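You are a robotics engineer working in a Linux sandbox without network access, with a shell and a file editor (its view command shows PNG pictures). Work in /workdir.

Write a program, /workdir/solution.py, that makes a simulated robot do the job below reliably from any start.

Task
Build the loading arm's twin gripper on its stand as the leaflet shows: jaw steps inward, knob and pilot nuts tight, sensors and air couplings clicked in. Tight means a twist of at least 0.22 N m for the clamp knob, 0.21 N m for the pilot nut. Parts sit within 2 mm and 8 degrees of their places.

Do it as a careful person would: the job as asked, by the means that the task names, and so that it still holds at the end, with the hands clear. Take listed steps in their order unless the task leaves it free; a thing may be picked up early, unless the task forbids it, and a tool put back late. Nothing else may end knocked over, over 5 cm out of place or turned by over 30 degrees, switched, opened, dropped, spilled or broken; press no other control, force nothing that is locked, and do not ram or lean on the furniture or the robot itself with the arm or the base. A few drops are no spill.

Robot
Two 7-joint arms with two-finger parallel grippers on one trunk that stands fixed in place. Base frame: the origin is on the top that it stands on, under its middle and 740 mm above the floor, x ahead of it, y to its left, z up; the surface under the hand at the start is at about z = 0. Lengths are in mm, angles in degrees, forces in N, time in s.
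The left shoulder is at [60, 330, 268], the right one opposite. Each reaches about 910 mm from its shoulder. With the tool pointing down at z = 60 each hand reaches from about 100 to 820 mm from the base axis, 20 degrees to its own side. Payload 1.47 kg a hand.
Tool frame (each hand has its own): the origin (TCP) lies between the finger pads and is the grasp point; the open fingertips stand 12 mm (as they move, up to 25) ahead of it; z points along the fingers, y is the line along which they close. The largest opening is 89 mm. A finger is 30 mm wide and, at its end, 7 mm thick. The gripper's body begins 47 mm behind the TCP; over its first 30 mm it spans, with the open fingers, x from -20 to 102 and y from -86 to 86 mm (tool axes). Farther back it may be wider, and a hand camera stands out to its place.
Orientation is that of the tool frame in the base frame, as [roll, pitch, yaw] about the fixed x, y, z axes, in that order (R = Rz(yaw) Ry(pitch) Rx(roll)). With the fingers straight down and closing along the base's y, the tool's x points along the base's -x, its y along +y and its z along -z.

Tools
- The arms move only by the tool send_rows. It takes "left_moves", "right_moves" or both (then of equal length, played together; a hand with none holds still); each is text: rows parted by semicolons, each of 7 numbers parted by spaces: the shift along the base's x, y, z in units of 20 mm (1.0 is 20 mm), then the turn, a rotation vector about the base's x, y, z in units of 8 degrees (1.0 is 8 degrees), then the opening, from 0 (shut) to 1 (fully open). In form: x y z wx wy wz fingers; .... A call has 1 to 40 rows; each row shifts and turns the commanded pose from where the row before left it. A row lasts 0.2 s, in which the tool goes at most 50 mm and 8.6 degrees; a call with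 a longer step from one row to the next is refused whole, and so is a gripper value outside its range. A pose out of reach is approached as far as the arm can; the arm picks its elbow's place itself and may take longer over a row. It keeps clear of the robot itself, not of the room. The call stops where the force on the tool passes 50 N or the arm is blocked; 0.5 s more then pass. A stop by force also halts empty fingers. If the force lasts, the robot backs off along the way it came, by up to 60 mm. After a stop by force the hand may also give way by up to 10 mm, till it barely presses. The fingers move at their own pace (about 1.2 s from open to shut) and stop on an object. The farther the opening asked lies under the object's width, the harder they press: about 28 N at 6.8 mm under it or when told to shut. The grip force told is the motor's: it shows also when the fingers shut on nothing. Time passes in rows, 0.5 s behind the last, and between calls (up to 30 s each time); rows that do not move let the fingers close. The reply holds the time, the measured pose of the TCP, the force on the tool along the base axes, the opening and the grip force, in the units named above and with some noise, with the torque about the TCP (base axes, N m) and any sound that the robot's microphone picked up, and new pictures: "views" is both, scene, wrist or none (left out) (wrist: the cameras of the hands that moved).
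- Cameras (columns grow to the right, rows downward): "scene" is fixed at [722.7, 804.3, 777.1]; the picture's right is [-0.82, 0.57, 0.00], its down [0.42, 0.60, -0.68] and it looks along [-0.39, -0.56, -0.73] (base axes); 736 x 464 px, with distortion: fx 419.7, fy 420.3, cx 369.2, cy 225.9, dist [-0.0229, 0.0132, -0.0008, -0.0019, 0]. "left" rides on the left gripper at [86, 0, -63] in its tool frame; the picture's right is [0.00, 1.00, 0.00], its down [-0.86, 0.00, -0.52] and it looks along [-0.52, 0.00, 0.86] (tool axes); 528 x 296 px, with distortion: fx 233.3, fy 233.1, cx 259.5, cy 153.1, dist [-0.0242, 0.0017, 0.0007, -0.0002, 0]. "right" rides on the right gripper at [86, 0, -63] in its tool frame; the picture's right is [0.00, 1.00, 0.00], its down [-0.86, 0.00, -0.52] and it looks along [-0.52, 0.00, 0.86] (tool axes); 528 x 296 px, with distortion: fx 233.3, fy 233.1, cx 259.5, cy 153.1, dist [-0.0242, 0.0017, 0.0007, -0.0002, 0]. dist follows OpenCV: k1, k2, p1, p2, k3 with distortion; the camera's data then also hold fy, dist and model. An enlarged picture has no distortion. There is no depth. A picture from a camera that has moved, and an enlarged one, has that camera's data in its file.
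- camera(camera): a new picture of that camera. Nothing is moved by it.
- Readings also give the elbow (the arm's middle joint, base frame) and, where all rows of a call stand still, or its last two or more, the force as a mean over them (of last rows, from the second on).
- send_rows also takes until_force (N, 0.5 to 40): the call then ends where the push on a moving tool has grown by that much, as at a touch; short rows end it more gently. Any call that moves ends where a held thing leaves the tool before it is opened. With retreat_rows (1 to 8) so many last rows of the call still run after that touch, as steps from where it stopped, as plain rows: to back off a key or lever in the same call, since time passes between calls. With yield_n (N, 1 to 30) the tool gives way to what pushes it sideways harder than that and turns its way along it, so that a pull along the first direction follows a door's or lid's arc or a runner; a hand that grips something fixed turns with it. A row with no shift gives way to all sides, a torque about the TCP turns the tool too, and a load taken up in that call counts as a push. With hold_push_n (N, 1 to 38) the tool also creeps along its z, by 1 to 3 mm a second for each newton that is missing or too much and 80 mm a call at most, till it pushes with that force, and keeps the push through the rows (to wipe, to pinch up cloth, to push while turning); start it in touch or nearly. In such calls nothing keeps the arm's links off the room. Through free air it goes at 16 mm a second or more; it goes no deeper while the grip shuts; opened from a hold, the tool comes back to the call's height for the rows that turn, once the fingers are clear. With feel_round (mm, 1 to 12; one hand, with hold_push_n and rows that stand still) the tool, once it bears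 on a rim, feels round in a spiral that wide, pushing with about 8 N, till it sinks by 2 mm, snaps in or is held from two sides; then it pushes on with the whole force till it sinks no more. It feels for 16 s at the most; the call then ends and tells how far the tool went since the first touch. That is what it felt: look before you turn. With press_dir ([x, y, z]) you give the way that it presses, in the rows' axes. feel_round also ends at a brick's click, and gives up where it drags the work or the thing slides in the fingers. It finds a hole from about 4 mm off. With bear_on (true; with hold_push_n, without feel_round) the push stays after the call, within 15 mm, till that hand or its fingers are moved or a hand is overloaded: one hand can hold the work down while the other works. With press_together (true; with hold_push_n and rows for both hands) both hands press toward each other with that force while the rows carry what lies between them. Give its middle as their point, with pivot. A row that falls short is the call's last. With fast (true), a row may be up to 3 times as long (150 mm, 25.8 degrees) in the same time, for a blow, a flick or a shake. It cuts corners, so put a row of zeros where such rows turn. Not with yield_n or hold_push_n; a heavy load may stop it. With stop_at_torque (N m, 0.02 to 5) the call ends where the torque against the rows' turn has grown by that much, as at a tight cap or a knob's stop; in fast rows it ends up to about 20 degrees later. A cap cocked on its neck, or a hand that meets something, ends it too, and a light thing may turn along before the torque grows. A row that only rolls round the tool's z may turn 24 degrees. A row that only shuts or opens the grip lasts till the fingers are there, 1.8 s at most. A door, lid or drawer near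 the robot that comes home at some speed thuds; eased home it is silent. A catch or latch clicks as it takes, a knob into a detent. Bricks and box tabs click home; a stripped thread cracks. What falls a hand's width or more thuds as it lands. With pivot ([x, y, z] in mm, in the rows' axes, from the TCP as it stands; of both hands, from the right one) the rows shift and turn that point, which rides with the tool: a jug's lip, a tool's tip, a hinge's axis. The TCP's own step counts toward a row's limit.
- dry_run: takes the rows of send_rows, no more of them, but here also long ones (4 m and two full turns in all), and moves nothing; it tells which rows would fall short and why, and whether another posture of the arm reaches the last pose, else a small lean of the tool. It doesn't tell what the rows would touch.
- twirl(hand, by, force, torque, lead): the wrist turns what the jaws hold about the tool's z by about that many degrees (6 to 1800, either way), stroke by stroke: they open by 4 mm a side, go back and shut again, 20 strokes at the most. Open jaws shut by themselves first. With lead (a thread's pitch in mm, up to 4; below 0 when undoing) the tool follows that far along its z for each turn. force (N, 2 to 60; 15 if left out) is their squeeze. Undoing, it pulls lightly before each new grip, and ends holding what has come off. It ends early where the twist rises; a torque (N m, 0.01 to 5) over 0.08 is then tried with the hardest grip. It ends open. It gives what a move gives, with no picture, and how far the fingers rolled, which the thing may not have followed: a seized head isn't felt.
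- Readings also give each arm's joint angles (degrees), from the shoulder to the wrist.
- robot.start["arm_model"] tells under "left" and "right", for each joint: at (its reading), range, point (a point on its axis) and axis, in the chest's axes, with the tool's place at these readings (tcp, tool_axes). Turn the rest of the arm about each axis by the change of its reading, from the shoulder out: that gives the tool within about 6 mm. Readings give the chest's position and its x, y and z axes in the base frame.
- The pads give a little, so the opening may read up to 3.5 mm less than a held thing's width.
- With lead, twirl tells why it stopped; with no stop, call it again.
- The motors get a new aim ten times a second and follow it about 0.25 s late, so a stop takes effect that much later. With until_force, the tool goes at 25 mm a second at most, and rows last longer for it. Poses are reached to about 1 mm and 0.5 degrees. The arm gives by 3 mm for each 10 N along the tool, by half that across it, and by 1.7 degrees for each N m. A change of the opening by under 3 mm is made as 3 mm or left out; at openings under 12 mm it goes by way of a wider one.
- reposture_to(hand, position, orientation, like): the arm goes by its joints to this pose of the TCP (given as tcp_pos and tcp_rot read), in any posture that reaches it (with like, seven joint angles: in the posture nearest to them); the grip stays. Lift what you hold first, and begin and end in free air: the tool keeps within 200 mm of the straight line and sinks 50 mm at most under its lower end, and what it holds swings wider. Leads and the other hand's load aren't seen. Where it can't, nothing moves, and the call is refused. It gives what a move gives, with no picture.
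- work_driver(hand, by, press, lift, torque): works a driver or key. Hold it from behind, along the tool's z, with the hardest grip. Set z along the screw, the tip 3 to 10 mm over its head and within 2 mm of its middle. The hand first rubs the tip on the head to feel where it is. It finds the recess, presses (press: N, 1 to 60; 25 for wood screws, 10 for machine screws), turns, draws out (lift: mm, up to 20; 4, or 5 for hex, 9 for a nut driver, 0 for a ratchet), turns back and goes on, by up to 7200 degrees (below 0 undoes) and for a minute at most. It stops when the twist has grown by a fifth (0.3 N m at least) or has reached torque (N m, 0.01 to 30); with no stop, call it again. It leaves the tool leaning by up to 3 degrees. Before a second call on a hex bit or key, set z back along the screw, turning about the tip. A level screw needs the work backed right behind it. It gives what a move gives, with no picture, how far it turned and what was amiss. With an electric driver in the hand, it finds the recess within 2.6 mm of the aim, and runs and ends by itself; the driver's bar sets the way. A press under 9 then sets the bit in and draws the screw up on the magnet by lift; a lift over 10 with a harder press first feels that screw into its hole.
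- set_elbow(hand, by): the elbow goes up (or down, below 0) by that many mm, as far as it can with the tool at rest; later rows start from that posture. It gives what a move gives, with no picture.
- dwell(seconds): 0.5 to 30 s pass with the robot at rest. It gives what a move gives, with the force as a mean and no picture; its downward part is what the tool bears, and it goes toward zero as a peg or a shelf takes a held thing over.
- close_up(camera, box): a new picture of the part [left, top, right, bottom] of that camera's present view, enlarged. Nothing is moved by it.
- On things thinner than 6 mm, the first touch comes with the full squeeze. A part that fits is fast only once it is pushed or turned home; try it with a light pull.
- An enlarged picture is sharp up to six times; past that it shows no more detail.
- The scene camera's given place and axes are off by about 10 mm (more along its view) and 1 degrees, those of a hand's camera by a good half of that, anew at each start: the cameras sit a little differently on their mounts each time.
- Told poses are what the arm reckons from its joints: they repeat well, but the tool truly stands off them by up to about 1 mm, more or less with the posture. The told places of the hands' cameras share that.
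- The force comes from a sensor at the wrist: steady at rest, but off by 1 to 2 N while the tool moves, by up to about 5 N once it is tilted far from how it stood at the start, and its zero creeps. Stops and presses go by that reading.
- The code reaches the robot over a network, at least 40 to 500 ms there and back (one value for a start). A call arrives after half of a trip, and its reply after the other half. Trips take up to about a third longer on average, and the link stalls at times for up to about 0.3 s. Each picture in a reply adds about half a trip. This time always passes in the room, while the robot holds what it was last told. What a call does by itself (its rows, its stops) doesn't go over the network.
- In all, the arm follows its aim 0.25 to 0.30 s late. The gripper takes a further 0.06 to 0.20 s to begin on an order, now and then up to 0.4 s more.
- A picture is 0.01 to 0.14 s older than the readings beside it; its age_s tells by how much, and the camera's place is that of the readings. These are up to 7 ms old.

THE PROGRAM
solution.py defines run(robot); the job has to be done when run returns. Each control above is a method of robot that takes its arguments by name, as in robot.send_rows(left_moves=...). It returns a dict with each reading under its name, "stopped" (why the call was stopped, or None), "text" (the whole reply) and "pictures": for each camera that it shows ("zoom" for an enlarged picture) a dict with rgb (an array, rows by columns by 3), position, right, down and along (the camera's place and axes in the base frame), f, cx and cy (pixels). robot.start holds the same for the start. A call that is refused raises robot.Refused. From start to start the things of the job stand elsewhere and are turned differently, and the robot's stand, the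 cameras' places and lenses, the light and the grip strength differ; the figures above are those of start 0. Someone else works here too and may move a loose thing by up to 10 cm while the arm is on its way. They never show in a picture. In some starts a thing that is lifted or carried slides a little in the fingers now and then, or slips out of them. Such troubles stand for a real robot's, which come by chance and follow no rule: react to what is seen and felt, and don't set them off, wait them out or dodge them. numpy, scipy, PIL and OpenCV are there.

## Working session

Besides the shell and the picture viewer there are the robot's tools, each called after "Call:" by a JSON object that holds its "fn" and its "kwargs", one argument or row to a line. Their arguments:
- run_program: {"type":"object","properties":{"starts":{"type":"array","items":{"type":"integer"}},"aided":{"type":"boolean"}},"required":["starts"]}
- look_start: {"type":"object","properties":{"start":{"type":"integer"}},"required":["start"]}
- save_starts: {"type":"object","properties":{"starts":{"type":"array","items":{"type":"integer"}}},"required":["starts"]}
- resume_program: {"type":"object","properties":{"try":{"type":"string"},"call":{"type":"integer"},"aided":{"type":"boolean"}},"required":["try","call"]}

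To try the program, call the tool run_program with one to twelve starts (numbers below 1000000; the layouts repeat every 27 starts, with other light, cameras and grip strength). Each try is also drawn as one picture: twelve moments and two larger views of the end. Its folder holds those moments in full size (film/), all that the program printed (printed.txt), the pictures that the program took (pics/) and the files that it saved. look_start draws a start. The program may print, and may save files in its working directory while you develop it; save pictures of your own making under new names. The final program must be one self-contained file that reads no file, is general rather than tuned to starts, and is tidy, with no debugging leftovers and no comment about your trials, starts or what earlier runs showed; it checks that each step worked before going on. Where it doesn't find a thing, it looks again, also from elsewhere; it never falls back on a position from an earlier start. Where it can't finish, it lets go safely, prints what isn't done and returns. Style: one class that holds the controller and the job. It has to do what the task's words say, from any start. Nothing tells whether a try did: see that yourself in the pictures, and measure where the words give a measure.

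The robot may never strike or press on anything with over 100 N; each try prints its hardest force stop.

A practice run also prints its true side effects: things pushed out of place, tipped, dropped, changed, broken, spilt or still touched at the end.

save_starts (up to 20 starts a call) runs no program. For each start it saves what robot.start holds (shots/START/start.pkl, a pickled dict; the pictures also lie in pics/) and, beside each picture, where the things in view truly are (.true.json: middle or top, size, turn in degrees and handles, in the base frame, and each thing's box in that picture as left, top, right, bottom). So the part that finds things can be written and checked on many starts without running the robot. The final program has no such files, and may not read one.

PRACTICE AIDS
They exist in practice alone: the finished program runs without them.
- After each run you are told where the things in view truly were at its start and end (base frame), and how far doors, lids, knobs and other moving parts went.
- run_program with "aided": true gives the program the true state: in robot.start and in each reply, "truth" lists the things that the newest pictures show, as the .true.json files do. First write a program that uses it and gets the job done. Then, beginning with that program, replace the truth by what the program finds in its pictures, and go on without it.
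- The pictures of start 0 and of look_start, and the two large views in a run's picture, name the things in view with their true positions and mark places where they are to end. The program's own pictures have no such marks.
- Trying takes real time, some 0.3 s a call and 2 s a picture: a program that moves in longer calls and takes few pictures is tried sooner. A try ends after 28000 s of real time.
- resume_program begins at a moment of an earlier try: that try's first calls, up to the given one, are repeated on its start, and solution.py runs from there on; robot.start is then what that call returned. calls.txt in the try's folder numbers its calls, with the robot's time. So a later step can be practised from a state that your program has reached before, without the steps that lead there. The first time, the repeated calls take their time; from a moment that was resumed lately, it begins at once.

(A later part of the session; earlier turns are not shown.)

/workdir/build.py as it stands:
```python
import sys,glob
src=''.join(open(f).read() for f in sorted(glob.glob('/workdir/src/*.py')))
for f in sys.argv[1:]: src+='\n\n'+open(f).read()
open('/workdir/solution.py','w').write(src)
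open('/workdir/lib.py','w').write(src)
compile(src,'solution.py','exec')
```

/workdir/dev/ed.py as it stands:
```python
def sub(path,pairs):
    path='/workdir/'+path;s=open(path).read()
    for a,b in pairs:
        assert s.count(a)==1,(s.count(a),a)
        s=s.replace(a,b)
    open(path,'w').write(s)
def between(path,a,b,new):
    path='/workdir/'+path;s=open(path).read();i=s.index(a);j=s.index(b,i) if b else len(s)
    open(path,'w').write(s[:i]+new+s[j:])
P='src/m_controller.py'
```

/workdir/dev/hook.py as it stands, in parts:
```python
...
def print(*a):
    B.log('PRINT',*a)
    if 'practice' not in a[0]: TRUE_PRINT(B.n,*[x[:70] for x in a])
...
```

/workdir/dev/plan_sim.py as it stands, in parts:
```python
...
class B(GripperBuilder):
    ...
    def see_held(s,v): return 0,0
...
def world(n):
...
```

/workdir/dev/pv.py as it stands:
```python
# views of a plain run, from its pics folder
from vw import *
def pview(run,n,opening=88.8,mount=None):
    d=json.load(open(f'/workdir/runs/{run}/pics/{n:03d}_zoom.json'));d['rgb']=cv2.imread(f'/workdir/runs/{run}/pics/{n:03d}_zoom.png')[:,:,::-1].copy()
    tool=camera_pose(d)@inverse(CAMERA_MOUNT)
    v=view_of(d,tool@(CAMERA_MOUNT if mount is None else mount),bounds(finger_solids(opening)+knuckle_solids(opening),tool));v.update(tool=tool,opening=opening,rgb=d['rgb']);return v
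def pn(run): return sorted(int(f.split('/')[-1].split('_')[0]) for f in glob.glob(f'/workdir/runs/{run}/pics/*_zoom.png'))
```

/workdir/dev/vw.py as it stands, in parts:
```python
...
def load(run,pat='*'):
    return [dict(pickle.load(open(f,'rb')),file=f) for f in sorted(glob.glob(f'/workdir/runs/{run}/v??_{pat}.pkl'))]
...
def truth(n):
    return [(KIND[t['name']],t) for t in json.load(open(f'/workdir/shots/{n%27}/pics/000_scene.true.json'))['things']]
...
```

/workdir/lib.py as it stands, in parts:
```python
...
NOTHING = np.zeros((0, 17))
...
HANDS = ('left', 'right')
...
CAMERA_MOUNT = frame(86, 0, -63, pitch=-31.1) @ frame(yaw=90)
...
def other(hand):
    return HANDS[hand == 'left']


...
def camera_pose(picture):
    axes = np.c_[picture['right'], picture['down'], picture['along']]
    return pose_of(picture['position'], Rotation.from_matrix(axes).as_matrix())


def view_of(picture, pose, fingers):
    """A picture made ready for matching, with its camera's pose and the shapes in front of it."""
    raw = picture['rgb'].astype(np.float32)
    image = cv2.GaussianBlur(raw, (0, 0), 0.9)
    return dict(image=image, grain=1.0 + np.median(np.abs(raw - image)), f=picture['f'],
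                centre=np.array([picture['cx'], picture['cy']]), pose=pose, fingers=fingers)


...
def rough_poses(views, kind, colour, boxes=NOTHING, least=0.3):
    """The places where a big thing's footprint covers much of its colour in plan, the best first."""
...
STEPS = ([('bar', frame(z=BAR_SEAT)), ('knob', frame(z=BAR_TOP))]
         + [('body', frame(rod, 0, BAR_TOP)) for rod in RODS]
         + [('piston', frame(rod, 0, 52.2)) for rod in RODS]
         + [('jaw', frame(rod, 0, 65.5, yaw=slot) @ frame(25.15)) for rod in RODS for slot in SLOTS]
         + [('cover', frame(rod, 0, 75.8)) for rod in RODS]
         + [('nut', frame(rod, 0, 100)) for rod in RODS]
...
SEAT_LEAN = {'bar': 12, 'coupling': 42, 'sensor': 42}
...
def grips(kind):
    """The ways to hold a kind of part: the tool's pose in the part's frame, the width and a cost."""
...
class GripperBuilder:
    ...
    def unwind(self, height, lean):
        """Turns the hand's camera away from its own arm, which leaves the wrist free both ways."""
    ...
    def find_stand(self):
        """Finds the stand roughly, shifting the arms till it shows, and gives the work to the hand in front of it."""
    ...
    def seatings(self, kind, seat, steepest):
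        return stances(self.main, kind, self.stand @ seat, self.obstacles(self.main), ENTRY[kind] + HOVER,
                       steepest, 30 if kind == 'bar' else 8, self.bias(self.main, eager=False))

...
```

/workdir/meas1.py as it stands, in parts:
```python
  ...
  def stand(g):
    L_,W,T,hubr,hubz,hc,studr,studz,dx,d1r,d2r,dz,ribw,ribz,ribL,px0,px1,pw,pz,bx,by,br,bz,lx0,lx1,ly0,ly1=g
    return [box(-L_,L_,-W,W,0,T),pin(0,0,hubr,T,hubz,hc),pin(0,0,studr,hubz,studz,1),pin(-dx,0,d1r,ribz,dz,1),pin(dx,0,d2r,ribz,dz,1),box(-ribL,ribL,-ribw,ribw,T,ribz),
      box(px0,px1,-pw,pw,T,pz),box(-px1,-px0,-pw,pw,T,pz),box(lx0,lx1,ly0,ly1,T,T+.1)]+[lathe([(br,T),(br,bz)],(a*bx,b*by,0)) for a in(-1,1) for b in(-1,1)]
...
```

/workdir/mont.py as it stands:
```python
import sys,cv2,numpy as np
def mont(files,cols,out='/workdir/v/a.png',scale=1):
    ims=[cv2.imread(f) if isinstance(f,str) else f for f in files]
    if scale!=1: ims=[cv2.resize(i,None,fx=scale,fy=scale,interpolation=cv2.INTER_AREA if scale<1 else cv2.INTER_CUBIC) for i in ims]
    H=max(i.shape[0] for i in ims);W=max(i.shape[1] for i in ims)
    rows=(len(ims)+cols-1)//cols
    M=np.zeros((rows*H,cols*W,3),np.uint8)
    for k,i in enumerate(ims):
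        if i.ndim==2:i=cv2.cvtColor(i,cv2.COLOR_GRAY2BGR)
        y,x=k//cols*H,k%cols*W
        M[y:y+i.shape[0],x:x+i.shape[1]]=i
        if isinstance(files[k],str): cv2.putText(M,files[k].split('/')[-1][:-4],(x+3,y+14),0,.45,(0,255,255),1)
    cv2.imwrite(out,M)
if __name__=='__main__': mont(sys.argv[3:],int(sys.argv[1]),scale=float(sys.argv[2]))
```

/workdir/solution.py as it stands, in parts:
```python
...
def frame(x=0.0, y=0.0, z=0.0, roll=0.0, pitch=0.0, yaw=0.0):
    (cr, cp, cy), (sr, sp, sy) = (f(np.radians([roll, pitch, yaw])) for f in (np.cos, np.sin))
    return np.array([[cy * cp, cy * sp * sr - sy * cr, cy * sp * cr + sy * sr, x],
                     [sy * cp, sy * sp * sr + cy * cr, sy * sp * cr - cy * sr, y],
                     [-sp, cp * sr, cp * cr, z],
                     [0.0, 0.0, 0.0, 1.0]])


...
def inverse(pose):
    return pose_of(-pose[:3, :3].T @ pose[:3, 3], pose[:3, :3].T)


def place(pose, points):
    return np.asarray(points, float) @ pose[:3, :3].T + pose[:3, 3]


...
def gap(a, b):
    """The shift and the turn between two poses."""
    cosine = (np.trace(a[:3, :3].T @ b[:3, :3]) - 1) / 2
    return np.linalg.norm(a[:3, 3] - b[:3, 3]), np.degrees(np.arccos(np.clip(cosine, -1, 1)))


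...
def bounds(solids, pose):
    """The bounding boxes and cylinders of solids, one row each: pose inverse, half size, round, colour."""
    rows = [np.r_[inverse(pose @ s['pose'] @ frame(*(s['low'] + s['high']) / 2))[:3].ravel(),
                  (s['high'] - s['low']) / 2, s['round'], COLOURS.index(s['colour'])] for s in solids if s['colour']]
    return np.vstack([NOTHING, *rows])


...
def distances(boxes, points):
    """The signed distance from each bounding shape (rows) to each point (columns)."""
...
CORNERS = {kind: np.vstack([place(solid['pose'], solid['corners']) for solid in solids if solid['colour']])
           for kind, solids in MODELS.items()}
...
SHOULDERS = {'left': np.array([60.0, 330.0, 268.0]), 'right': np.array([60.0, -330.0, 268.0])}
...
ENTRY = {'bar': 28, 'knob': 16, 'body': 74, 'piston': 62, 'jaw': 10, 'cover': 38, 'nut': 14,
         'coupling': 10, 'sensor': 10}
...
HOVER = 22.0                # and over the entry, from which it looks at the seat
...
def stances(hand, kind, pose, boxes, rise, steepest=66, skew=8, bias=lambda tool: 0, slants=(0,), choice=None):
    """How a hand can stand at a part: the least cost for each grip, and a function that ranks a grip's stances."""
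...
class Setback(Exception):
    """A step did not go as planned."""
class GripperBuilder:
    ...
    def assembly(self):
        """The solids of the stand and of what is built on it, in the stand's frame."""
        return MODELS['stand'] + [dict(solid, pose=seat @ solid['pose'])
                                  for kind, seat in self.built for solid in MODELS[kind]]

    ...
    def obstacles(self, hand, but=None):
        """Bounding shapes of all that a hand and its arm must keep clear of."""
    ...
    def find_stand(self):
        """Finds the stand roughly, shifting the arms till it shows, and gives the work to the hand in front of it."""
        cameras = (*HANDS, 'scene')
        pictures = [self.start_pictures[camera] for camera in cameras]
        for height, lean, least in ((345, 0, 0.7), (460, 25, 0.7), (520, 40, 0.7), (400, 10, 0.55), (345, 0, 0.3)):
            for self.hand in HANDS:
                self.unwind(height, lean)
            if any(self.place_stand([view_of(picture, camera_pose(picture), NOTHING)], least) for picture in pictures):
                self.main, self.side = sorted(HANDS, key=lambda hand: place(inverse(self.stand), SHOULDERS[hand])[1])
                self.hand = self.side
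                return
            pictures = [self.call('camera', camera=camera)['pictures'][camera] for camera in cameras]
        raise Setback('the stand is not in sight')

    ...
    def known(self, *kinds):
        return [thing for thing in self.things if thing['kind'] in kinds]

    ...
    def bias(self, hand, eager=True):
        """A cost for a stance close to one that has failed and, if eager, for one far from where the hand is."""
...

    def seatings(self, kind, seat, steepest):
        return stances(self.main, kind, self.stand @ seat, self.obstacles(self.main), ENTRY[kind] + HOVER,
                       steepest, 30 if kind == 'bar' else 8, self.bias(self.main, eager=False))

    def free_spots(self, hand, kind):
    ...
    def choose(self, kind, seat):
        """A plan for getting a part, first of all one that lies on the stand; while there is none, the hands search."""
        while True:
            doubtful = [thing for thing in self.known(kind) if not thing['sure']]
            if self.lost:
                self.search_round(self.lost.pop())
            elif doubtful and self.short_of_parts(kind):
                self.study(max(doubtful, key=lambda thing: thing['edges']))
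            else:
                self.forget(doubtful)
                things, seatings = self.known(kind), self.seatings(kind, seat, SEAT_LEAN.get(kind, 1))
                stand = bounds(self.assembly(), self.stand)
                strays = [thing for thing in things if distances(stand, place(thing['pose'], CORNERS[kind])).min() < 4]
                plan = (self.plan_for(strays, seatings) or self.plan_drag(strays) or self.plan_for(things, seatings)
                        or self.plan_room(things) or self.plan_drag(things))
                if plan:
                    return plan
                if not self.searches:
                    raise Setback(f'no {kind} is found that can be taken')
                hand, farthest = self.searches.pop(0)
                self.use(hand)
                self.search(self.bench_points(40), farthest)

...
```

```bash
cd /workdir; for s in 22 23; do ls -la runs/023_start$s | head -12; ls runs/023_start$s/pics | grep png | tr '\n' ' '; echo; tail -3 runs/023_start$s/calls.txt; cat runs/023_start$s/printed.txt; ls -la --time-style=full-iso runs/023_start$s/pics | tail -2; done; ls -la --time-style=full-iso runs/023_start*/printed.txt runs/023_start*/pics/000_left.png | awk '{print $7,$9}' | sort
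```

```text
total 160
drwxr-xr-x   4 agent agent   4096 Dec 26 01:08 .
drwxr-xr-x 106 agent agent   4096 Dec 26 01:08 ..
drwxr-xr-x   2 agent agent  20480 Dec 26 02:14 .link
drwxr-xr-x   2 agent agent   4096 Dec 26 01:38 pics
-rw-r--r--   1 agent agent      0 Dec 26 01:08 printed.txt
-rw-r--r--   1 agent agent 125599 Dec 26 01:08 solution.py
000_left.png 000_right.png 000_scene.png 010_zoom.png 011_zoom.png 017_zoom.png 018_zoom.png 021_zoom.png 023_zoom.png 030_zoom.png 031_zoom.png 034_zoom.png 035_zoom.png 039_zoom.png 046_zoom.png 052_zoom.png 053_zoom.png 056_zoom.png 057_zoom.png 061_zoom.png 062_zoom.png 066_zoom.png 067_zoom.png 072_zoom.png 073_zoom.png 077_zoom.png 078_zoom.png 083_zoom.png 084_zoom.png 089_zoom.png 098_zoom.png 107_zoom.png 111_zoom.png 112_zoom.png 115_zoom.png 116_zoom.png 119_zoom.png 120_zoom.png 125_zoom.png 135_zoom.png 160_zoom.png 161_zoom.png 164_zoom.png 165_zoom.png 168_zoom.png 169_zoom.png 176_zoom.png 177_zoom.png 180_zoom.png 181_zoom.png 185_zoom.png 208_zoom.png 216_zoom.png 222_zoom.png 226_zoom.png 227_zoom.png 230_zoom.png 231_zoom.png 235_zoom.png 236_zoom.png 240_zoom.png 241_zoom.png 244_zoom.png 245_zoom.png 251_zoom.png 252_zoom.png 262_zoom.png 266_zoom.png 270_zoom.png 275_zoom.png 297_zoom.png 306_zoom.png 312_zoom.png 321_zoom.png 326_zoom.png 330_zoom.png 334_zoom.png 358_zoom.png 365_zoom.png 371_zoom.png 374_zoom.png 390_zoom.png 399_zoom.png 405_zoom.png 409_zoom.png 419_zoom.png 426_zoom.png 
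-rw-r--r-- 1 agent agent    193 1970-01-01 00:00:00.000000000 +0000 426_zoom.json
-rw-r--r-- 1 agent agent 194244 1970-01-01 00:00:00.000000000 +0000 426_zoom.png
total 180
drwxr-xr-x   4 agent agent   4096 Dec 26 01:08 .
drwxr-xr-x 106 agent agent   4096 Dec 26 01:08 ..
drwxr-xr-x   2 agent agent  32768 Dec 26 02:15 .link
drwxr-xr-x   2 agent agent  12288 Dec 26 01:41 pics
-rw-r--r--   1 agent agent      0 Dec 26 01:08 printed.txt
-rw-r--r--   1 agent agent 125599 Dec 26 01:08 solution.py
000_left.png 000_right.png 000_scene.png 004_scene.png 005_left.png 006_right.png 014_zoom.png 015_zoom.png 019_zoom.png 020_zoom.png 023_zoom.png 024_zoom.png 029_zoom.png 030_zoom.png 034_zoom.png 035_zoom.png 039_zoom.png 044_zoom.png 045_zoom.png 049_zoom.png 050_zoom.png 053_zoom.png 054_zoom.png 057_zoom.png 058_zoom.png 062_zoom.png 063_zoom.png 067_zoom.png 068_zoom.png 074_zoom.png 075_zoom.png 079_zoom.png 080_zoom.png 083_zoom.png 084_zoom.png 088_zoom.png 097_zoom.png 104_zoom.png 109_zoom.png 110_zoom.png 113_zoom.png 114_zoom.png 119_zoom.png 120_zoom.png 125_zoom.png 134_zoom.png 157_zoom.png 158_zoom.png 161_zoom.png 162_zoom.png 165_zoom.png 166_zoom.png 172_zoom.png 173_zoom.png 177_zoom.png 178_zoom.png 182_zoom.png 204_zoom.png 211_zoom.png 225_zoom.png 228_zoom.png 229_zoom.png 232_zoom.png 233_zoom.png 237_zoom.png 238_zoom.png 242_zoom.png 243_zoom.png 246_zoom.png 247_zoom.png 253_zoom.png 254_zoom.png 259_zoom.png 264_zoom.png 268_zoom.png 277_zoom.png 281_zoom.png 285_zoom.png 289_zoom.png 293_zoom.png 298_zoom.png 305_zoom.png 306_zoom.png 311_zoom.png 312_zoom.png 315_zoom.png 316_zoom.png 320_zoom.png 321_zoom.png 326_zoom.png 327_zoom.png 330_zoom.png 331_zoom.png 335_zoom.png 336_zoom.png 341_zoom.png 342_zoom.png 347_zoom.png 348_zoom.png 355_zoom.png 359_zoom.png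 364_zoom.png 371_zoom.png 395_zoom.png 403_zoom.png 410_zoom.png 419_zoom.png 422_zoom.png 425_zoom.png 428_zoom.png 433_zoom.png 437_zoom.png 441_zoom.png 462_zoom.png 470_zoom.png 476_zoom.png 485_zoom.png 504_zoom.png 512_zoom.png 518_zoom.png 524_zoom.png 532_zoom.png 539_zoom.png 
-rw-r--r-- 1 agent agent    195 1970-01-01 00:00:00.000000000 +0000 539_zoom.json
-rw-r--r-- 1 agent agent 198264 1970-01-01 00:00:00.000000000 +0000 539_zoom.png
00:00:00.000000000 runs/023_start1001/pics/000_left.png
00:00:00.000000000 runs/023_start20/pics/000_left.png
00:00:00.000000000 runs/023_start2003/pics/000_left.png
00:00:00.000000000 runs/023_start21/pics/000_left.png
00:00:00.000000000 runs/023_start22/pics/000_left.png
00:00:00.000000000 runs/023_start23/pics/000_left.png
00:00:00.000000000 runs/023_start24/pics/000_left.png
00:00:00.000000000 runs/023_start25/pics/000_left.png
00:00:00.000000000 runs/023_start26/pics/000_left.png
00:00:00.000000000 runs/023_start3010/pics/000_left.png
00:00:00.000000000 runs/023_start4017/pics/000_left.png
00:00:00.000000000 runs/023_start5009/pics/000_left.png
01:08:06.074368733 runs/023_start23/printed.txt
01:08:10.186497199 runs/023_start22/printed.txt
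01:17:16.830520255 runs/023_start26/printed.txt
01:37:15.146570798 runs/023_start21/printed.txt
02:06:36.622645094 runs/023_start4017/printed.txt
02:06:46.814645524 runs/023_start25/printed.txt
02:08:26.398649724 runs/023_start1001/printed.txt
02:09:45.318653053 runs/023_start20/printed.txt
02:14:44.706665681 runs/023_start5009/printed.txt
02:15:17.706667073 runs/023_start24/printed.txt
02:17:19.714672219 runs/023_start2003/printed.txt
02:24:29.774690358 runs/023_start3010/printed.txttail: cannot open 'runs/023_start22/calls.txt' for reading: No such file or directory
tail: cannot open 'runs/023_start23/calls.txt' for reading: No such file or directory
```

```bash
cd /workdir; cat > dev/ps.py <<'E'
import sys,cv2,numpy as np
from pv import pn
run,cols,sc=sys.argv[1],int(sys.argv[2]),float(sys.argv[3]);W=pn(run);ns=[]
for a in sys.argv[4:]:
    ns+=[n for n in W if int(a.split('..')[0])<=n<=int(a.split('..')[-1])]
ims=[]
for n in ns:
    im=cv2.resize(cv2.imread(f'/workdir/runs/{run}/pics/{n:03d}_zoom.png'),(int(528*sc),int(296*sc)),interpolation=cv2.INTER_AREA);cv2.putText(im,str(n),(2,13),0,.5,(0,0,255),2);ims.append(im)
while len(ims)%cols: ims.append(0*ims[0])
cv2.imwrite('/workdir/v/a.png',np.vstack([np.hstack(ims[i:i+cols]) for i in range(0,len(ims),cols)]))
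E
./py dev/ps.py 023_start22 7 0.4 89..426; cp v/a.png v/b.png; ./py mont.py 2 1 runs/023_start22/pics/000_scene.png runs/023_start23/pics/000_scene.png
```

```text
(no output)
```

View /workdir/v/a.png

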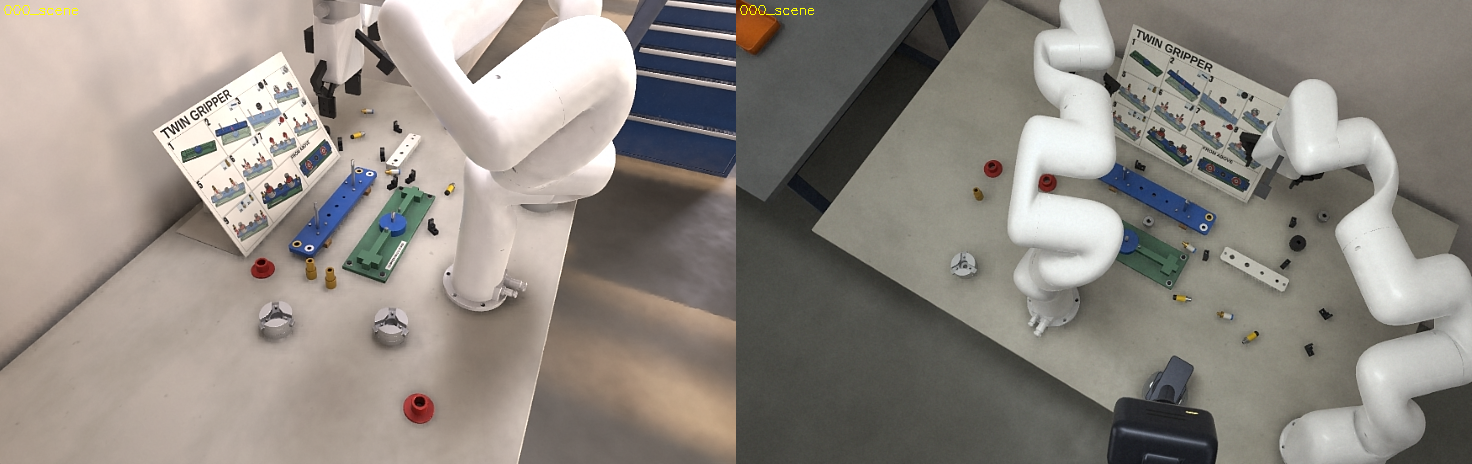

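View /workdir/v/b.png

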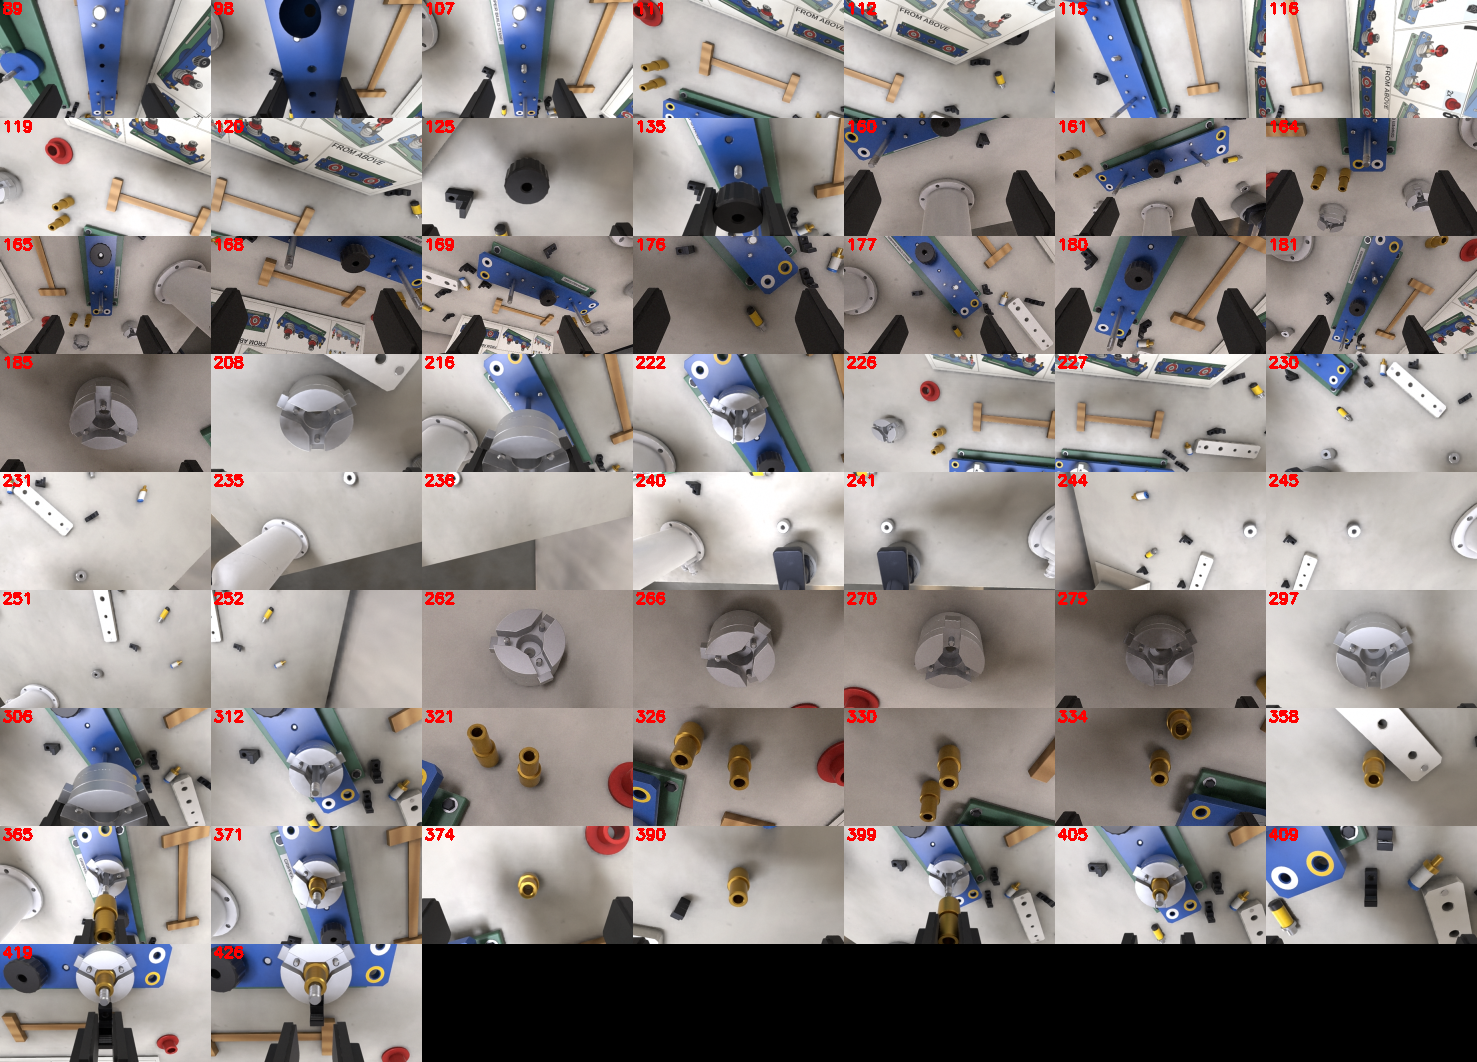

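Call:
{"fn": "save_starts", "kwargs": {
  "starts": [22,23]
}}

```text
shots/22: start.pkl, pics/000_scene.true.json, pics/000_right.true.json, pics/000_left.true.json
shots/23: start.pkl, pics/000_scene.true.json, pics/000_right.true.json, pics/000_left.true.json
```

```bash
cd /workdir; cat dev/plan_sim.py; cat dev/fake.py; ./py dev/ps.py 023_start23 8 0.35 88..539
```

```text
# kinematic run of the whole job with truth in place of vision
from vw import *
from fake import Fake
import lib,sys,time
class F(Fake):
    def send_rows(s,**k):
        r=Fake.send_rows(s,**k);h=s.b.hand
        if s.r[h+'_width']<1: s.r[h+'_width']=s.w
        s.r['stopped']=None;s.r['text']='snap';return dict(s.r)
    def set_elbow(s,hand,by): return s.put(hand)
    def dry_run(s,**k): return dict(text='',stopped=None)
    def twirl(s,hand,**k): s.T[hand]=raised(s.T[hand],-ENTRY[s.kind]+5);s.r[hand+'_width']=s.w+14;return dict(s.put(hand),**{'stopped':'torque asked','fingers rolled':2300})
class B(GripperBuilder):
    def calibrate(s): s.mounts[s.hand]=CAMERA_MOUNT
    def look(s,*a,**k): return dict(tool=s.tool())
    def search_round(s,p): pass
    def drag(s,p):
        s.log.append('DRAG%s L%d'%('' if p['hand']==s.main else '/S',180-tilt(p['take']['tool'])));GripperBuilder.drag(s,p);t=p['thing']
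        if not any(t is x for x in s.things): s.things.append(dict(thing_at(t['kind'],rested(t['kind'],t['pose'][:3,:3],(middle_of(t)+p['shift'])*[1,1,0])),sure=True))
    def search(s,p,*a):
        pass
    def find_leaflet(s):
        s.leaflet=s.true_leaflet
    def inspect(s,t): return t
    def see_held(s,v): return 0,0
    def lower(s,t,f): s.go(t);return True
    def see_stand(s,*a): return s.stand
    def seen_height(s,*a): return 0
    def grasp(s,p):
        k=p['thing']['kind'];s.robot.w=grips(k)[p['grip']]['width'];s.robot.kind=k
        lean=180-tilt(p['take']['tool'])
        s.log.append('%s%s%s:%d%s'%(k[:2],'' if p['hand']==s.main else '/S','' if p['goal'] is None else '*',p['cost'],'L%d'%lean if lean>1 else ''))
        GripperBuilder.grasp(s,p)
    def travel(s,g,*a,**k):
        r=GripperBuilder.travel(s,g,*a,**k)
        if not r: s.log.append('!')
        return r
def world(n):
    r=F(n);b=B(r);r.b=b;b.log=[];b.find_stand();T=truth(n);t=T[0][1]
    yaw=min((-135,-45),key=lambda y:abs(y-heading(b.bench[:,0])))
    S=frame(*t['centre'][:2],yaw=yaw)@frame(0,-140)
    if gap(S,b.bench)[0]>30: S=frame(*b.bench[:2,3],yaw=yaw)
    if n in(0,1,4,8): S=pickle.load(open(f'runs/007_start{n}/cal2.pk','rb'))[1]
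    Bp=frame(*t['centre'],yaw=t['yaw'],roll={4:-17,8:-20}.get(n,0))@frame(z=-43)
    L={6:(-20,250,-2),7:(-55,214,-5.5),9:(0,232,0),10:(60,242,0),11:(-88,200,-2),12:(-21,204,1),16:(-68,222,0)}.get(n,(0,245,0))
    b.leaflet=b.true_leaflet=S@frame(L[0],L[1],yaw=L[2])
    b.stand=b.bench=S;b.find_stand=lambda:None
    b.things=[thing_at('bar',Bp),thing_at('rack',S@frame(300,95.5)),thing_at('rest',S@frame(0,140))]
    for k,t in T[1:]: b.things.append(thing_at(k,rested(k,frame(0,0,0,*RESTING[k][0],t['yaw'])[:3,:3],[*t['centre'][:2],0])))
    rng=np.random.default_rng(n)
    for k,c in COUNTS.items():
        while len(b.known(k))<c:
            p=place(S,[rng.uniform(-450,550),rng.uniform(-270,350),0])
            if p[0]>50 and min(np.linalg.norm(p[:2]-s[:2]) for s in SHOULDERS.values())<760 and distances(np.vstack([b.fixtures()]+[t['boxes'] for t in b.things]),p[None]+[0,0,5]).min()>30:
                b.things.append(thing_at(k,rested(k,frame(0,0,0,*RESTING[k][0],rng.uniform(0,360))[:3,:3],p)))
    return b
if __name__=='__main__':
  for n in map(int,sys.argv[1:]):
    b=world(n);t0=time.time()
    try: b.run()
    except (Setback,SystemError) as e: print('FAIL',e,STEPS[len(b.built)%20][0],[place(inverse(b.stand),t['pose'][:3,3]).round() for t in b.known(STEPS[len(b.built)%20][0])])
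    print(n,b.main,'%.0fs cpu %.0fs sim'%(time.time()-t0,b.readings['t']),' '.join(b.log),flush=True)
# kinematic stand-in robot for checking code paths offline
import pickle,numpy as np,lib
from lib import *
class Fake:
    class Refused(Exception):pass
    def __init__(s,n):
        s.start=pickle.load(open(f'/workdir/shots/{n}/start.pkl','rb'));s.r={k:v for k,v in s.start.items() if k!='pictures'}
        s.T={h:frame(*s.r[h+'_tcp_pos'],*s.r[h+'_tcp_rot']) for h in HANDS}
    def put(s,h):
        T=s.T[h];s.r[h+'_tcp_pos']=T[:3,3].round(1).tolist();s.r[h+'_tcp_rot']=Rotation.from_matrix(T[:3,:3]).as_euler('xyz',degrees=True).tolist()
        p=posture(h,T)
        if p: s.r[h+'_joint angles']=p[0].round().tolist();s.r[h+'_elbow']=p[1].tolist()
        return dict(s.r)
    def reposture_to(s,hand,position,orientation,like): s.T[hand]=frame(*position,*orientation);s.r['t']+=3;return s.put(hand)
    def send_rows(s,left_moves=None,right_moves=None,**k):
        h='left' if left_moves else 'right';R=(left_moves or right_moves).split(';');assert len(R)<=40
        for r in R:
            v=np.array(r.split(),float);assert np.linalg.norm(v[:3])<=2.5 and np.linalg.norm(v[3:6])*8<=8.6,v
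            s.T[h]=nudged(s.T[h],v[:6]*[20,20,20,8,8,8]);s.r[h+'_width']=v[6]*89
        s.r['t']+=1+.2*len(R);return s.put(h)
    def close_up(s,camera,box): return dict(pictures=dict(zoom=s.start['pictures'][camera]))
```

View /workdir/v/a.png

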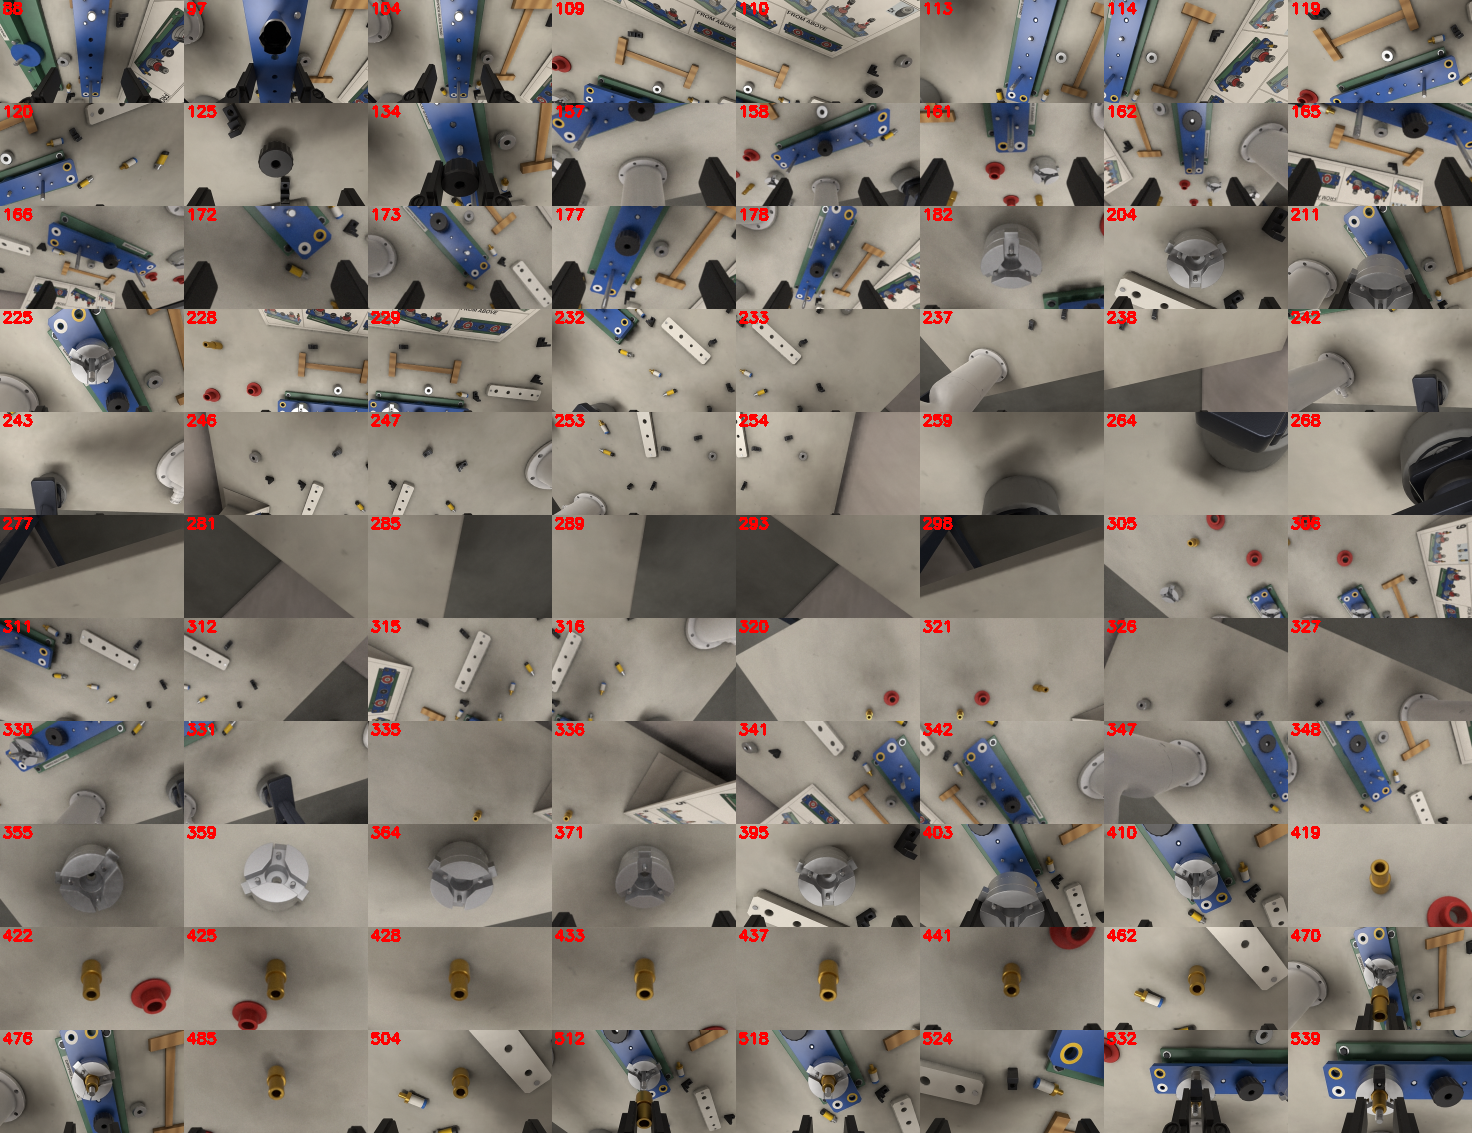

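```bash
cd /workdir; cat > dev/t57.py <<'E'
from plan_sim import *
import sys
def seatable(b,kind,seat):
    least,ranked=b.seatings(kind,seat,SEAT_LEAN.get(kind,1))
    ok=[(grips(kind)[i]['cost']+ranked(i)[0]['cost']) for i in np.argsort(least+[g['cost'] for g in grips(kind)])[:60] if least[i]<np.inf and ranked(i)]
    return '%s:%s'%(kind[:2],'%d/%d'%(min(ok),len(ok)) if ok else '--')
for n in map(int,sys.argv[1:]):
  for main in HANDS:
    b=world(n);b.main,b.side=main,other(main);b.hand=b.side;b.mounts={h:CAMERA_MOUNT for h in HANDS};b.things=[t for t in b.things if t['kind'] in('rack','rest')];out=[]
    for kind,seat in STEPS:
        out.append(seatable(b,kind,seat));b.built.append((kind,seat))
    print(n,main,b.stand[:2,3].round(),' '.join(out))
E
sed -i 's/yaw=min((-135,-45),key/yaw=min((-135,-90,-45),key/' dev/plan_sim.py; time ./py dev/t57.py 22 20
```

```text
22 left [270. 250.] ba:12/35 kn:0/3 bo:0/6 bo:0/12 pi:13/9 pi:13/9 ja:10/21 ja:25/12 ja:36/10 ja:10/30 ja:10/30 ja:11/24 co:12/9 co:12/9 nu:6/9 nu:6/9 co:2/54 co:0/58 se:3/60 se:3/60
22 right [270. 250.] ba:11/56 kn:0/3 bo:0/6 bo:0/12 pi:21/6 pi:13/9 ja:25/9 ja:-- ja:10/15 ja:11/30 ja:11/30 ja:10/21 co:12/9 co:12/9 nu:6/9 nu:6/9 co:19/10 co:0/58 se:28/15 se:4/60
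20 left [368. 269.] ba:12/60 kn:0/3 bo:0/12 bo:0/12 pi:13/9 pi:13/9 ja:10/30 ja:11/30 ja:10/24 ja:10/24 ja:12/24 ja:11/30 co:12/9 co:12/9 nu:6/9 nu:6/9 co:0/58 co:0/58 se:3/60 se:3/60
20 right [368. 269.] ba:11/41 kn:0/3 bo:-- bo:0/12 pi:-- pi:13/9 ja:-- ja:-- ja:-- ja:11/27 ja:10/21 ja:11/30 co:-- co:12/9 nu:-- nu:6/9 co:-- co:0/58 se:37/6 se:4/60
real	5m7.735s
user	5m7.425s
sys	0m0.220s
```

```bash
cd /workdir
cat > dev/e53.py <<'E'
from ed import *
sub(P,[("""gives the work to the hand in front of it.""","""gives the work to the nearer hand."""),
("""key=lambda hand: place(inverse(self.stand), SHOULDERS[hand])[1])""","""key=lambda hand: gap(self.stand, frame(*SHOULDERS[hand]))[0])"""),
("""    def seatings(self, kind, seat, steepest):
        return stances(self.main, kind, self.stand @ seat, self.obstacles(self.main), ENTRY[kind] + HOVER,
                       steepest, 30 if kind == 'bar' else 8, self.bias(self.main, eager=False))
""","""    def seatings(self, kind, seat, steepest, but=None):
        \"\"\"The main hand's stances at a seat; where it has none, the hands change roles.\"\"\"
        least, ranked = stances(self.main, kind, self.stand @ seat, self.obstacles(self.main, but), ENTRY[kind] + HOVER,
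                                steepest, 30 if kind == 'bar' else 8, self.bias(self.main, eager=False))
        if not any(map(ranked, np.argsort(least))):
            self.main, self.side = self.side, self.main
            raise Setback(f'the {self.side} hand cannot get to the seat of the {kind}')
        return least, ranked
"""),
("""                things, seatings = self.known(kind), self.seatings(kind, seat, SEAT_LEAN.get(kind, 1))
                stand = bounds(self.assembly(), self.stand)
                strays = [thing for thing in things if distances(stand, place(thing['pose'], CORNERS[kind])).min() < 4]
""","""                things, stand = self.known(kind), bounds(self.assembly(), self.stand)
                strays = [thing for thing in things if distances(stand, place(thing['pose'], CORNERS[kind])).min() < 4]
                seatings = self.seatings(kind, seat, SEAT_LEAN.get(kind, 1), *strays[:1])
""")])
E
./py dev/e53.py; ./py build.py; awk 'length>120{print FILENAME": "FNR}' solution.py; grep -h CHOOSE runs/*/log.txt | awk '{print $NF}' | sort -n | tail -8 | tr '\n' ' '; (timeout 550 ./py dev/plan_sim.py 22 > /tmp/a0 2>&1 & timeout 550 ./py dev/plan_sim.py 23 > /tmp/a1 2>&1; wait); cat /tmp/a0 /tmp/a1
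```

```text
52 59 65 69 76 84 118 152 Not fitted: bar, knob, body, body, piston, piston, jaw, jaw, jaw, jaw, jaw, jaw, cover, cover, nut, nut, coupling, coupling, sensor, sensor.
Traceback (most recent call last):
  File "/workdir/dev/plan_sim.py", line 60, in <module>
    try: b.run()
         ~~~~~^^
  File "/workdir/lib.py", line 2342, in run
    if not self.insist(self.fit, kind, seat):
           ~~~~~~~~~~~^^^^^^^^^^^^^^^^^^^^^^
  File "/workdir/lib.py", line 2326, in insist
    step(*arguments)
    ~~~~^^^^^^^^^^^^
  File "/workdir/lib.py", line 2304, in fit
    put = self.regain(kind, seat) or self.line_up(seat, self.fetch(kind, seat))
                                                        ~~~~~~~~~~^^^^^^^^^^^^
  File "/workdir/lib.py", line 2008, in fetch
    plan = self.choose(kind, seat)
  File "/workdir/lib.py", line 1950, in choose
    self.study(max(doubtful, key=lambda thing: thing['edges']))
    ~~~~~~~~~~^^^^^^^^^^^^^^^^^^^^^^^^^^^^^^^^^^^^^^^^^^^^^^^^^
  File "/workdir/lib.py", line 1829, in study
    views = [without(with_evidence(view, middle, boxes), kind, boxes, self.on_bench)
                     ~~~~~~~~~~~~~^^^^^^^^^^^^^^^^^^^^^
  File "/workdir/lib.py", line 798, in with_evidence
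    view = with_colours(view, point, boxes)
  File "/workdir/lib.py", line 785, in with_colours
    shrink = min(1.0, 1.3 * np.linalg.norm(point - view['pose'][:3, 3]) / view['f'])
                                                   ~~~~^^^^^^^^
KeyError: 'pose'
Traceback (most recent call last):
  File "/workdir/dev/plan_sim.py", line 59, in <module>
    b=world(n);t0=time.time()
  File "/workdir/dev/plan_sim.py", line 39, in world
    r=F(n);b=B(r);r.b=b;b.log=[];b.find_stand();T=truth(n);t=T[0][1]
                                 ~~~~~~~~~~~~^^
  File "/workdir/lib.py", line 1645, in find_stand
    pictures = [self.call('camera', camera=camera)['pictures'][camera] for camera in cameras]
                ~~~~~~~~~^^^^^^^^^^^^^^^^^^^^^^^^^
  File "/workdir/lib.py", line 1434, in call
    reply = getattr(self.robot, control)(**arguments)
            ~~~~~~~^^^^^^^^^^^^^^^^^^^^^
AttributeError: 'F' object has no attribute 'camera'
```

Call:
{"fn": "save_starts", "kwargs": {
  "starts": [6000,6001,6002,6003,6004,6005,6006,6007,6008,6009,6010,6011,6012,6013,6014,6015,6016,6017,6018,6019]
}}

```text
shots/6000: start.pkl, pics/000_scene.true.json, pics/000_right.true.json, pics/000_left.true.json
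shots/6001: start.pkl, pics/000_scene.true.json, pics/000_right.true.json, pics/000_left.true.json
shots/6002: start.pkl, pics/000_scene.true.json, pics/000_right.true.json, pics/000_left.true.json
shots/6003: start.pkl, pics/000_scene.true.json, pics/000_right.true.json, pics/000_left.true.json
shots/6004: start.pkl, pics/000_scene.true.json, pics/000_right.true.json, pics/000_left.true.json
shots/6005: start.pkl, pics/000_scene.true.json, pics/000_right.true.json, pics/000_left.true.json
shots/6006: start.pkl, pics/000_scene.true.json, pics/000_right.true.json, pics/000_left.true.json
shots/6007: start.pkl, pics/000_scene.true.json, pics/000_right.true.json, pics/000_left.true.json
shots/6008: start.pkl, pics/000_scene.true.json, pics/000_right.true.json, pics/000_left.true.json
shots/6009: start.pkl, pics/000_scene.true.json, pics/000_right.true.json, pics/000_left.true.json
shots/6010: start.pkl, pics/000_scene.true.json, pics/000_right.true.json, pics/000_left.true.json
shots/6011: start.pkl, pics/000_scene.true.json, pics/000_right.true.json, pics/000_left.true.json
shots/6012: start.pkl, pics/000_scene.true.json, pics/000_right.true.json, pics/000_left.true.json
start 6013: the simulator could not run this start; take another
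shots/6014: start.pkl, pics/000_scene.true.json, pics/000_right.true.json, pics/000_left.true.json
shots/6015: start.pkl, pics/000_scene.true.json, pics/000_right.true.json, pics/000_left.true.json
shots/6016: start.pkl, pics/000_scene.true.json, pics/000_right.true.json, pics/000_left.true.json
shots/6017: start.pkl, pics/000_scene.true.json, pics/000_right.true.json, pics/000_left.true.json
shots/6018: start.pkl, pics/000_scene.true.json, pics/000_right.true.json, pics/000_left.true.json
shots/6019: start.pkl, pics/000_scene.true.json, pics/000_right.true.json, pics/000_left.true.json
```

Call:
{"fn": "save_starts", "kwargs": {
  "starts": [6020,6021,6022,6023,6024,6025,6026,6027,6028,6029,6030,6031,6032,6033,6034,6035,6036,6037,6043,6044]
}}

```text
shots/6020: start.pkl, pics/000_scene.true.json, pics/000_right.true.json, pics/000_left.true.json
shots/6021: start.pkl, pics/000_scene.true.json, pics/000_right.true.json, pics/000_left.true.json
shots/6022: start.pkl, pics/000_scene.true.json, pics/000_right.true.json, pics/000_left.true.json
shots/6023: start.pkl, pics/000_scene.true.json, pics/000_right.true.json, pics/000_left.true.json
shots/6024: start.pkl, pics/000_scene.true.json, pics/000_right.true.json, pics/000_left.true.json
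shots/6025: start.pkl, pics/000_scene.true.json, pics/000_right.true.json, pics/000_left.true.json
shots/6026: start.pkl, pics/000_scene.true.json, pics/000_right.true.json, pics/000_left.true.json
shots/6027: start.pkl, pics/000_scene.true.json, pics/000_right.true.json, pics/000_left.true.json
shots/6028: start.pkl, pics/000_scene.true.json, pics/000_right.true.json, pics/000_left.true.json
shots/6029: start.pkl, pics/000_scene.true.json, pics/000_right.true.json, pics/000_left.true.json
shots/6030: start.pkl, pics/000_scene.true.json, pics/000_right.true.json, pics/000_left.true.json
shots/6031: start.pkl, pics/000_scene.true.json, pics/000_right.true.json, pics/000_left.true.json
shots/6032: start.pkl, pics/000_scene.true.json, pics/000_right.true.json, pics/000_left.true.json
shots/6033: start.pkl, pics/000_scene.true.json, pics/000_right.true.json, pics/000_left.true.json
shots/6034: start.pkl, pics/000_scene.true.json, pics/000_right.true.json, pics/000_left.true.json
shots/6035: start.pkl, pics/000_scene.true.json, pics/000_right.true.json, pics/000_left.true.json
shots/6036: start.pkl, pics/000_scene.true.json, pics/000_right.true.json, pics/000_left.true.json
shots/6037: start.pkl, pics/000_scene.true.json, pics/000_right.true.json, pics/000_left.true.json
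shots/6043: start.pkl, pics/000_scene.true.json, pics/000_right.true.json, pics/000_left.true.json
shots/6044: start.pkl, pics/000_scene.true.json, pics/000_right.true.json, pics/000_left.true.json
```

```bash
cd /workdir; python3 - <<'E'
p='/workdir/dev/plan_sim.py';s=open(p).read()
s=s.replace("b.log=[];b.find_stand();T=truth(n);t=T[0][1]","b.log=[];T=truth(n);t=T[0][1];b.bench=frame(*t['centre'][:2],yaw={22:-90,23:-90}.get(n,-135 if t['centre'][1]>0 else -45))@frame(0,-140)\n    for b.hand in HANDS: b.unwind(345,0)\n    b.main,b.side=sorted(HANDS,key=lambda h:gap(b.bench,frame(*SHOULDERS[h]))[0]);b.hand=b.side")
s=s.replace("    return b\n","    for t in b.things: t['sure']=True\n    return b\n")
s=s.replace("def see_held(s,v): return 0,0","def see_held(s,v): return np.zeros(2)")
s=s.replace("s.r['text']='snap'","s.r['text']='heard: snap'")
open(p,'w').write(s)
E
cat > dev/t58.py <<'E'
from vw import *
import sys
for f in sorted(glob.glob('shots/6???')):
    n=int(f[6:])
    if not glob.glob(f+'/start.pkl'): continue
    S=pickle.load(open(f+'/start.pkl','rb'));t=truth(n)[0][1]
    yaw={22:-90,23:-90}.get(n%27,-135 if t['centre'][1]>0 else -45);T=frame(*t['centre'][:2],yaw=yaw)@frame(0,-140);out=[]
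    for c in ('left','right','scene'):
        p=S['pictures'][c];r=rough_poses([view_of(p,camera_pose(p),NOTHING)],'stand','green',least=.7)
        if r: out.append('%s %d/%d'%(c[0],*gap(r[0],T)))
    print(n%27,out,end='; ',flush=True)
E
(timeout 400 ./py dev/plan_sim.py 22 23 > /tmp/a0 2>&1 & ./py dev/t58.py > /tmp/a1 2>&1; wait); cat /tmp/a0 /tmp/a1
```

```text
The twin gripper is built.
22 left 72s cpu 888s sim ba:25 kn:14 bo:10 bo*:33L10 bo:1 pi:23 pi:21 ja:21 ja:40 ja:47 ja:27 ja:34 ja*:86L19 ja:16 co:25 co:22 nu:17 nu*:58L19 nu:9 co*:140L16 co:86L63 co*:152L6 co:89L63 se:85L62 se*:118L7 se:75L62
The twin gripper is built.
23 left 57s cpu 885s sim ba:26 kn:11 bo:13 bo*:33L10 bo:1 pi:24 pi:24 ja:24 ja:37 ja:51 ja:26 ja:21 ja:26 co:22 co:22 nu:16 nu*:50L19 nu:8 co*:129L3 co:85L63 co*:133L6 co:86L63 se*:114L3 se:74L62 se*:116L3 se:74L62
6 ['l 4/0', 's 16/0']; 7 ['l 4/0', 'r 11/0', 's 7/0']; 8 []; 9 ['s 42/0']; 10 ['s 33/0']; 11 ['l 9/0', 's 27/0']; 12 ['s 23/0']; 13 ['l 3/0', 's 13/0']; 14 ['s 11/0']; 15 ['s 22/2']; 16 ['l 3/0', 's 22/0']; 17 ['l 3/0']; 18 ['l 55/0']; 20 ['s 31/0']; 21 ['s 11/0']; 22 ['l 11/0', 's 20/0']; 23 []; 24 ['s 20/0']; 25 ['s 21/0']; 26 []; 0 ['l 29/0', 's 39/0']; 1 ['r 3/0', 's 32/0']; 2 ['s 32/0']; 3 ['r 6/0', 's 3/0']; 4 ['s 74/0']; 5 ['l 12/0', 's 24/0']; 6 ['s 18/0']; 7 []; 8 ['s 97/0']; 9 ['s 37/0']; 10 ['s 17/0']; 11 ['s 17/0']; 12 []; 13 ['r 7/0', 's 13/0']; 14 ['r 9/2', 's 13/0']; 15 ['s 16/0']; 16 ['l 3/0', 'r 10/3', 's 13/0']; 22 ['s 11/0']; 23 ['s 21/0']; 
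```

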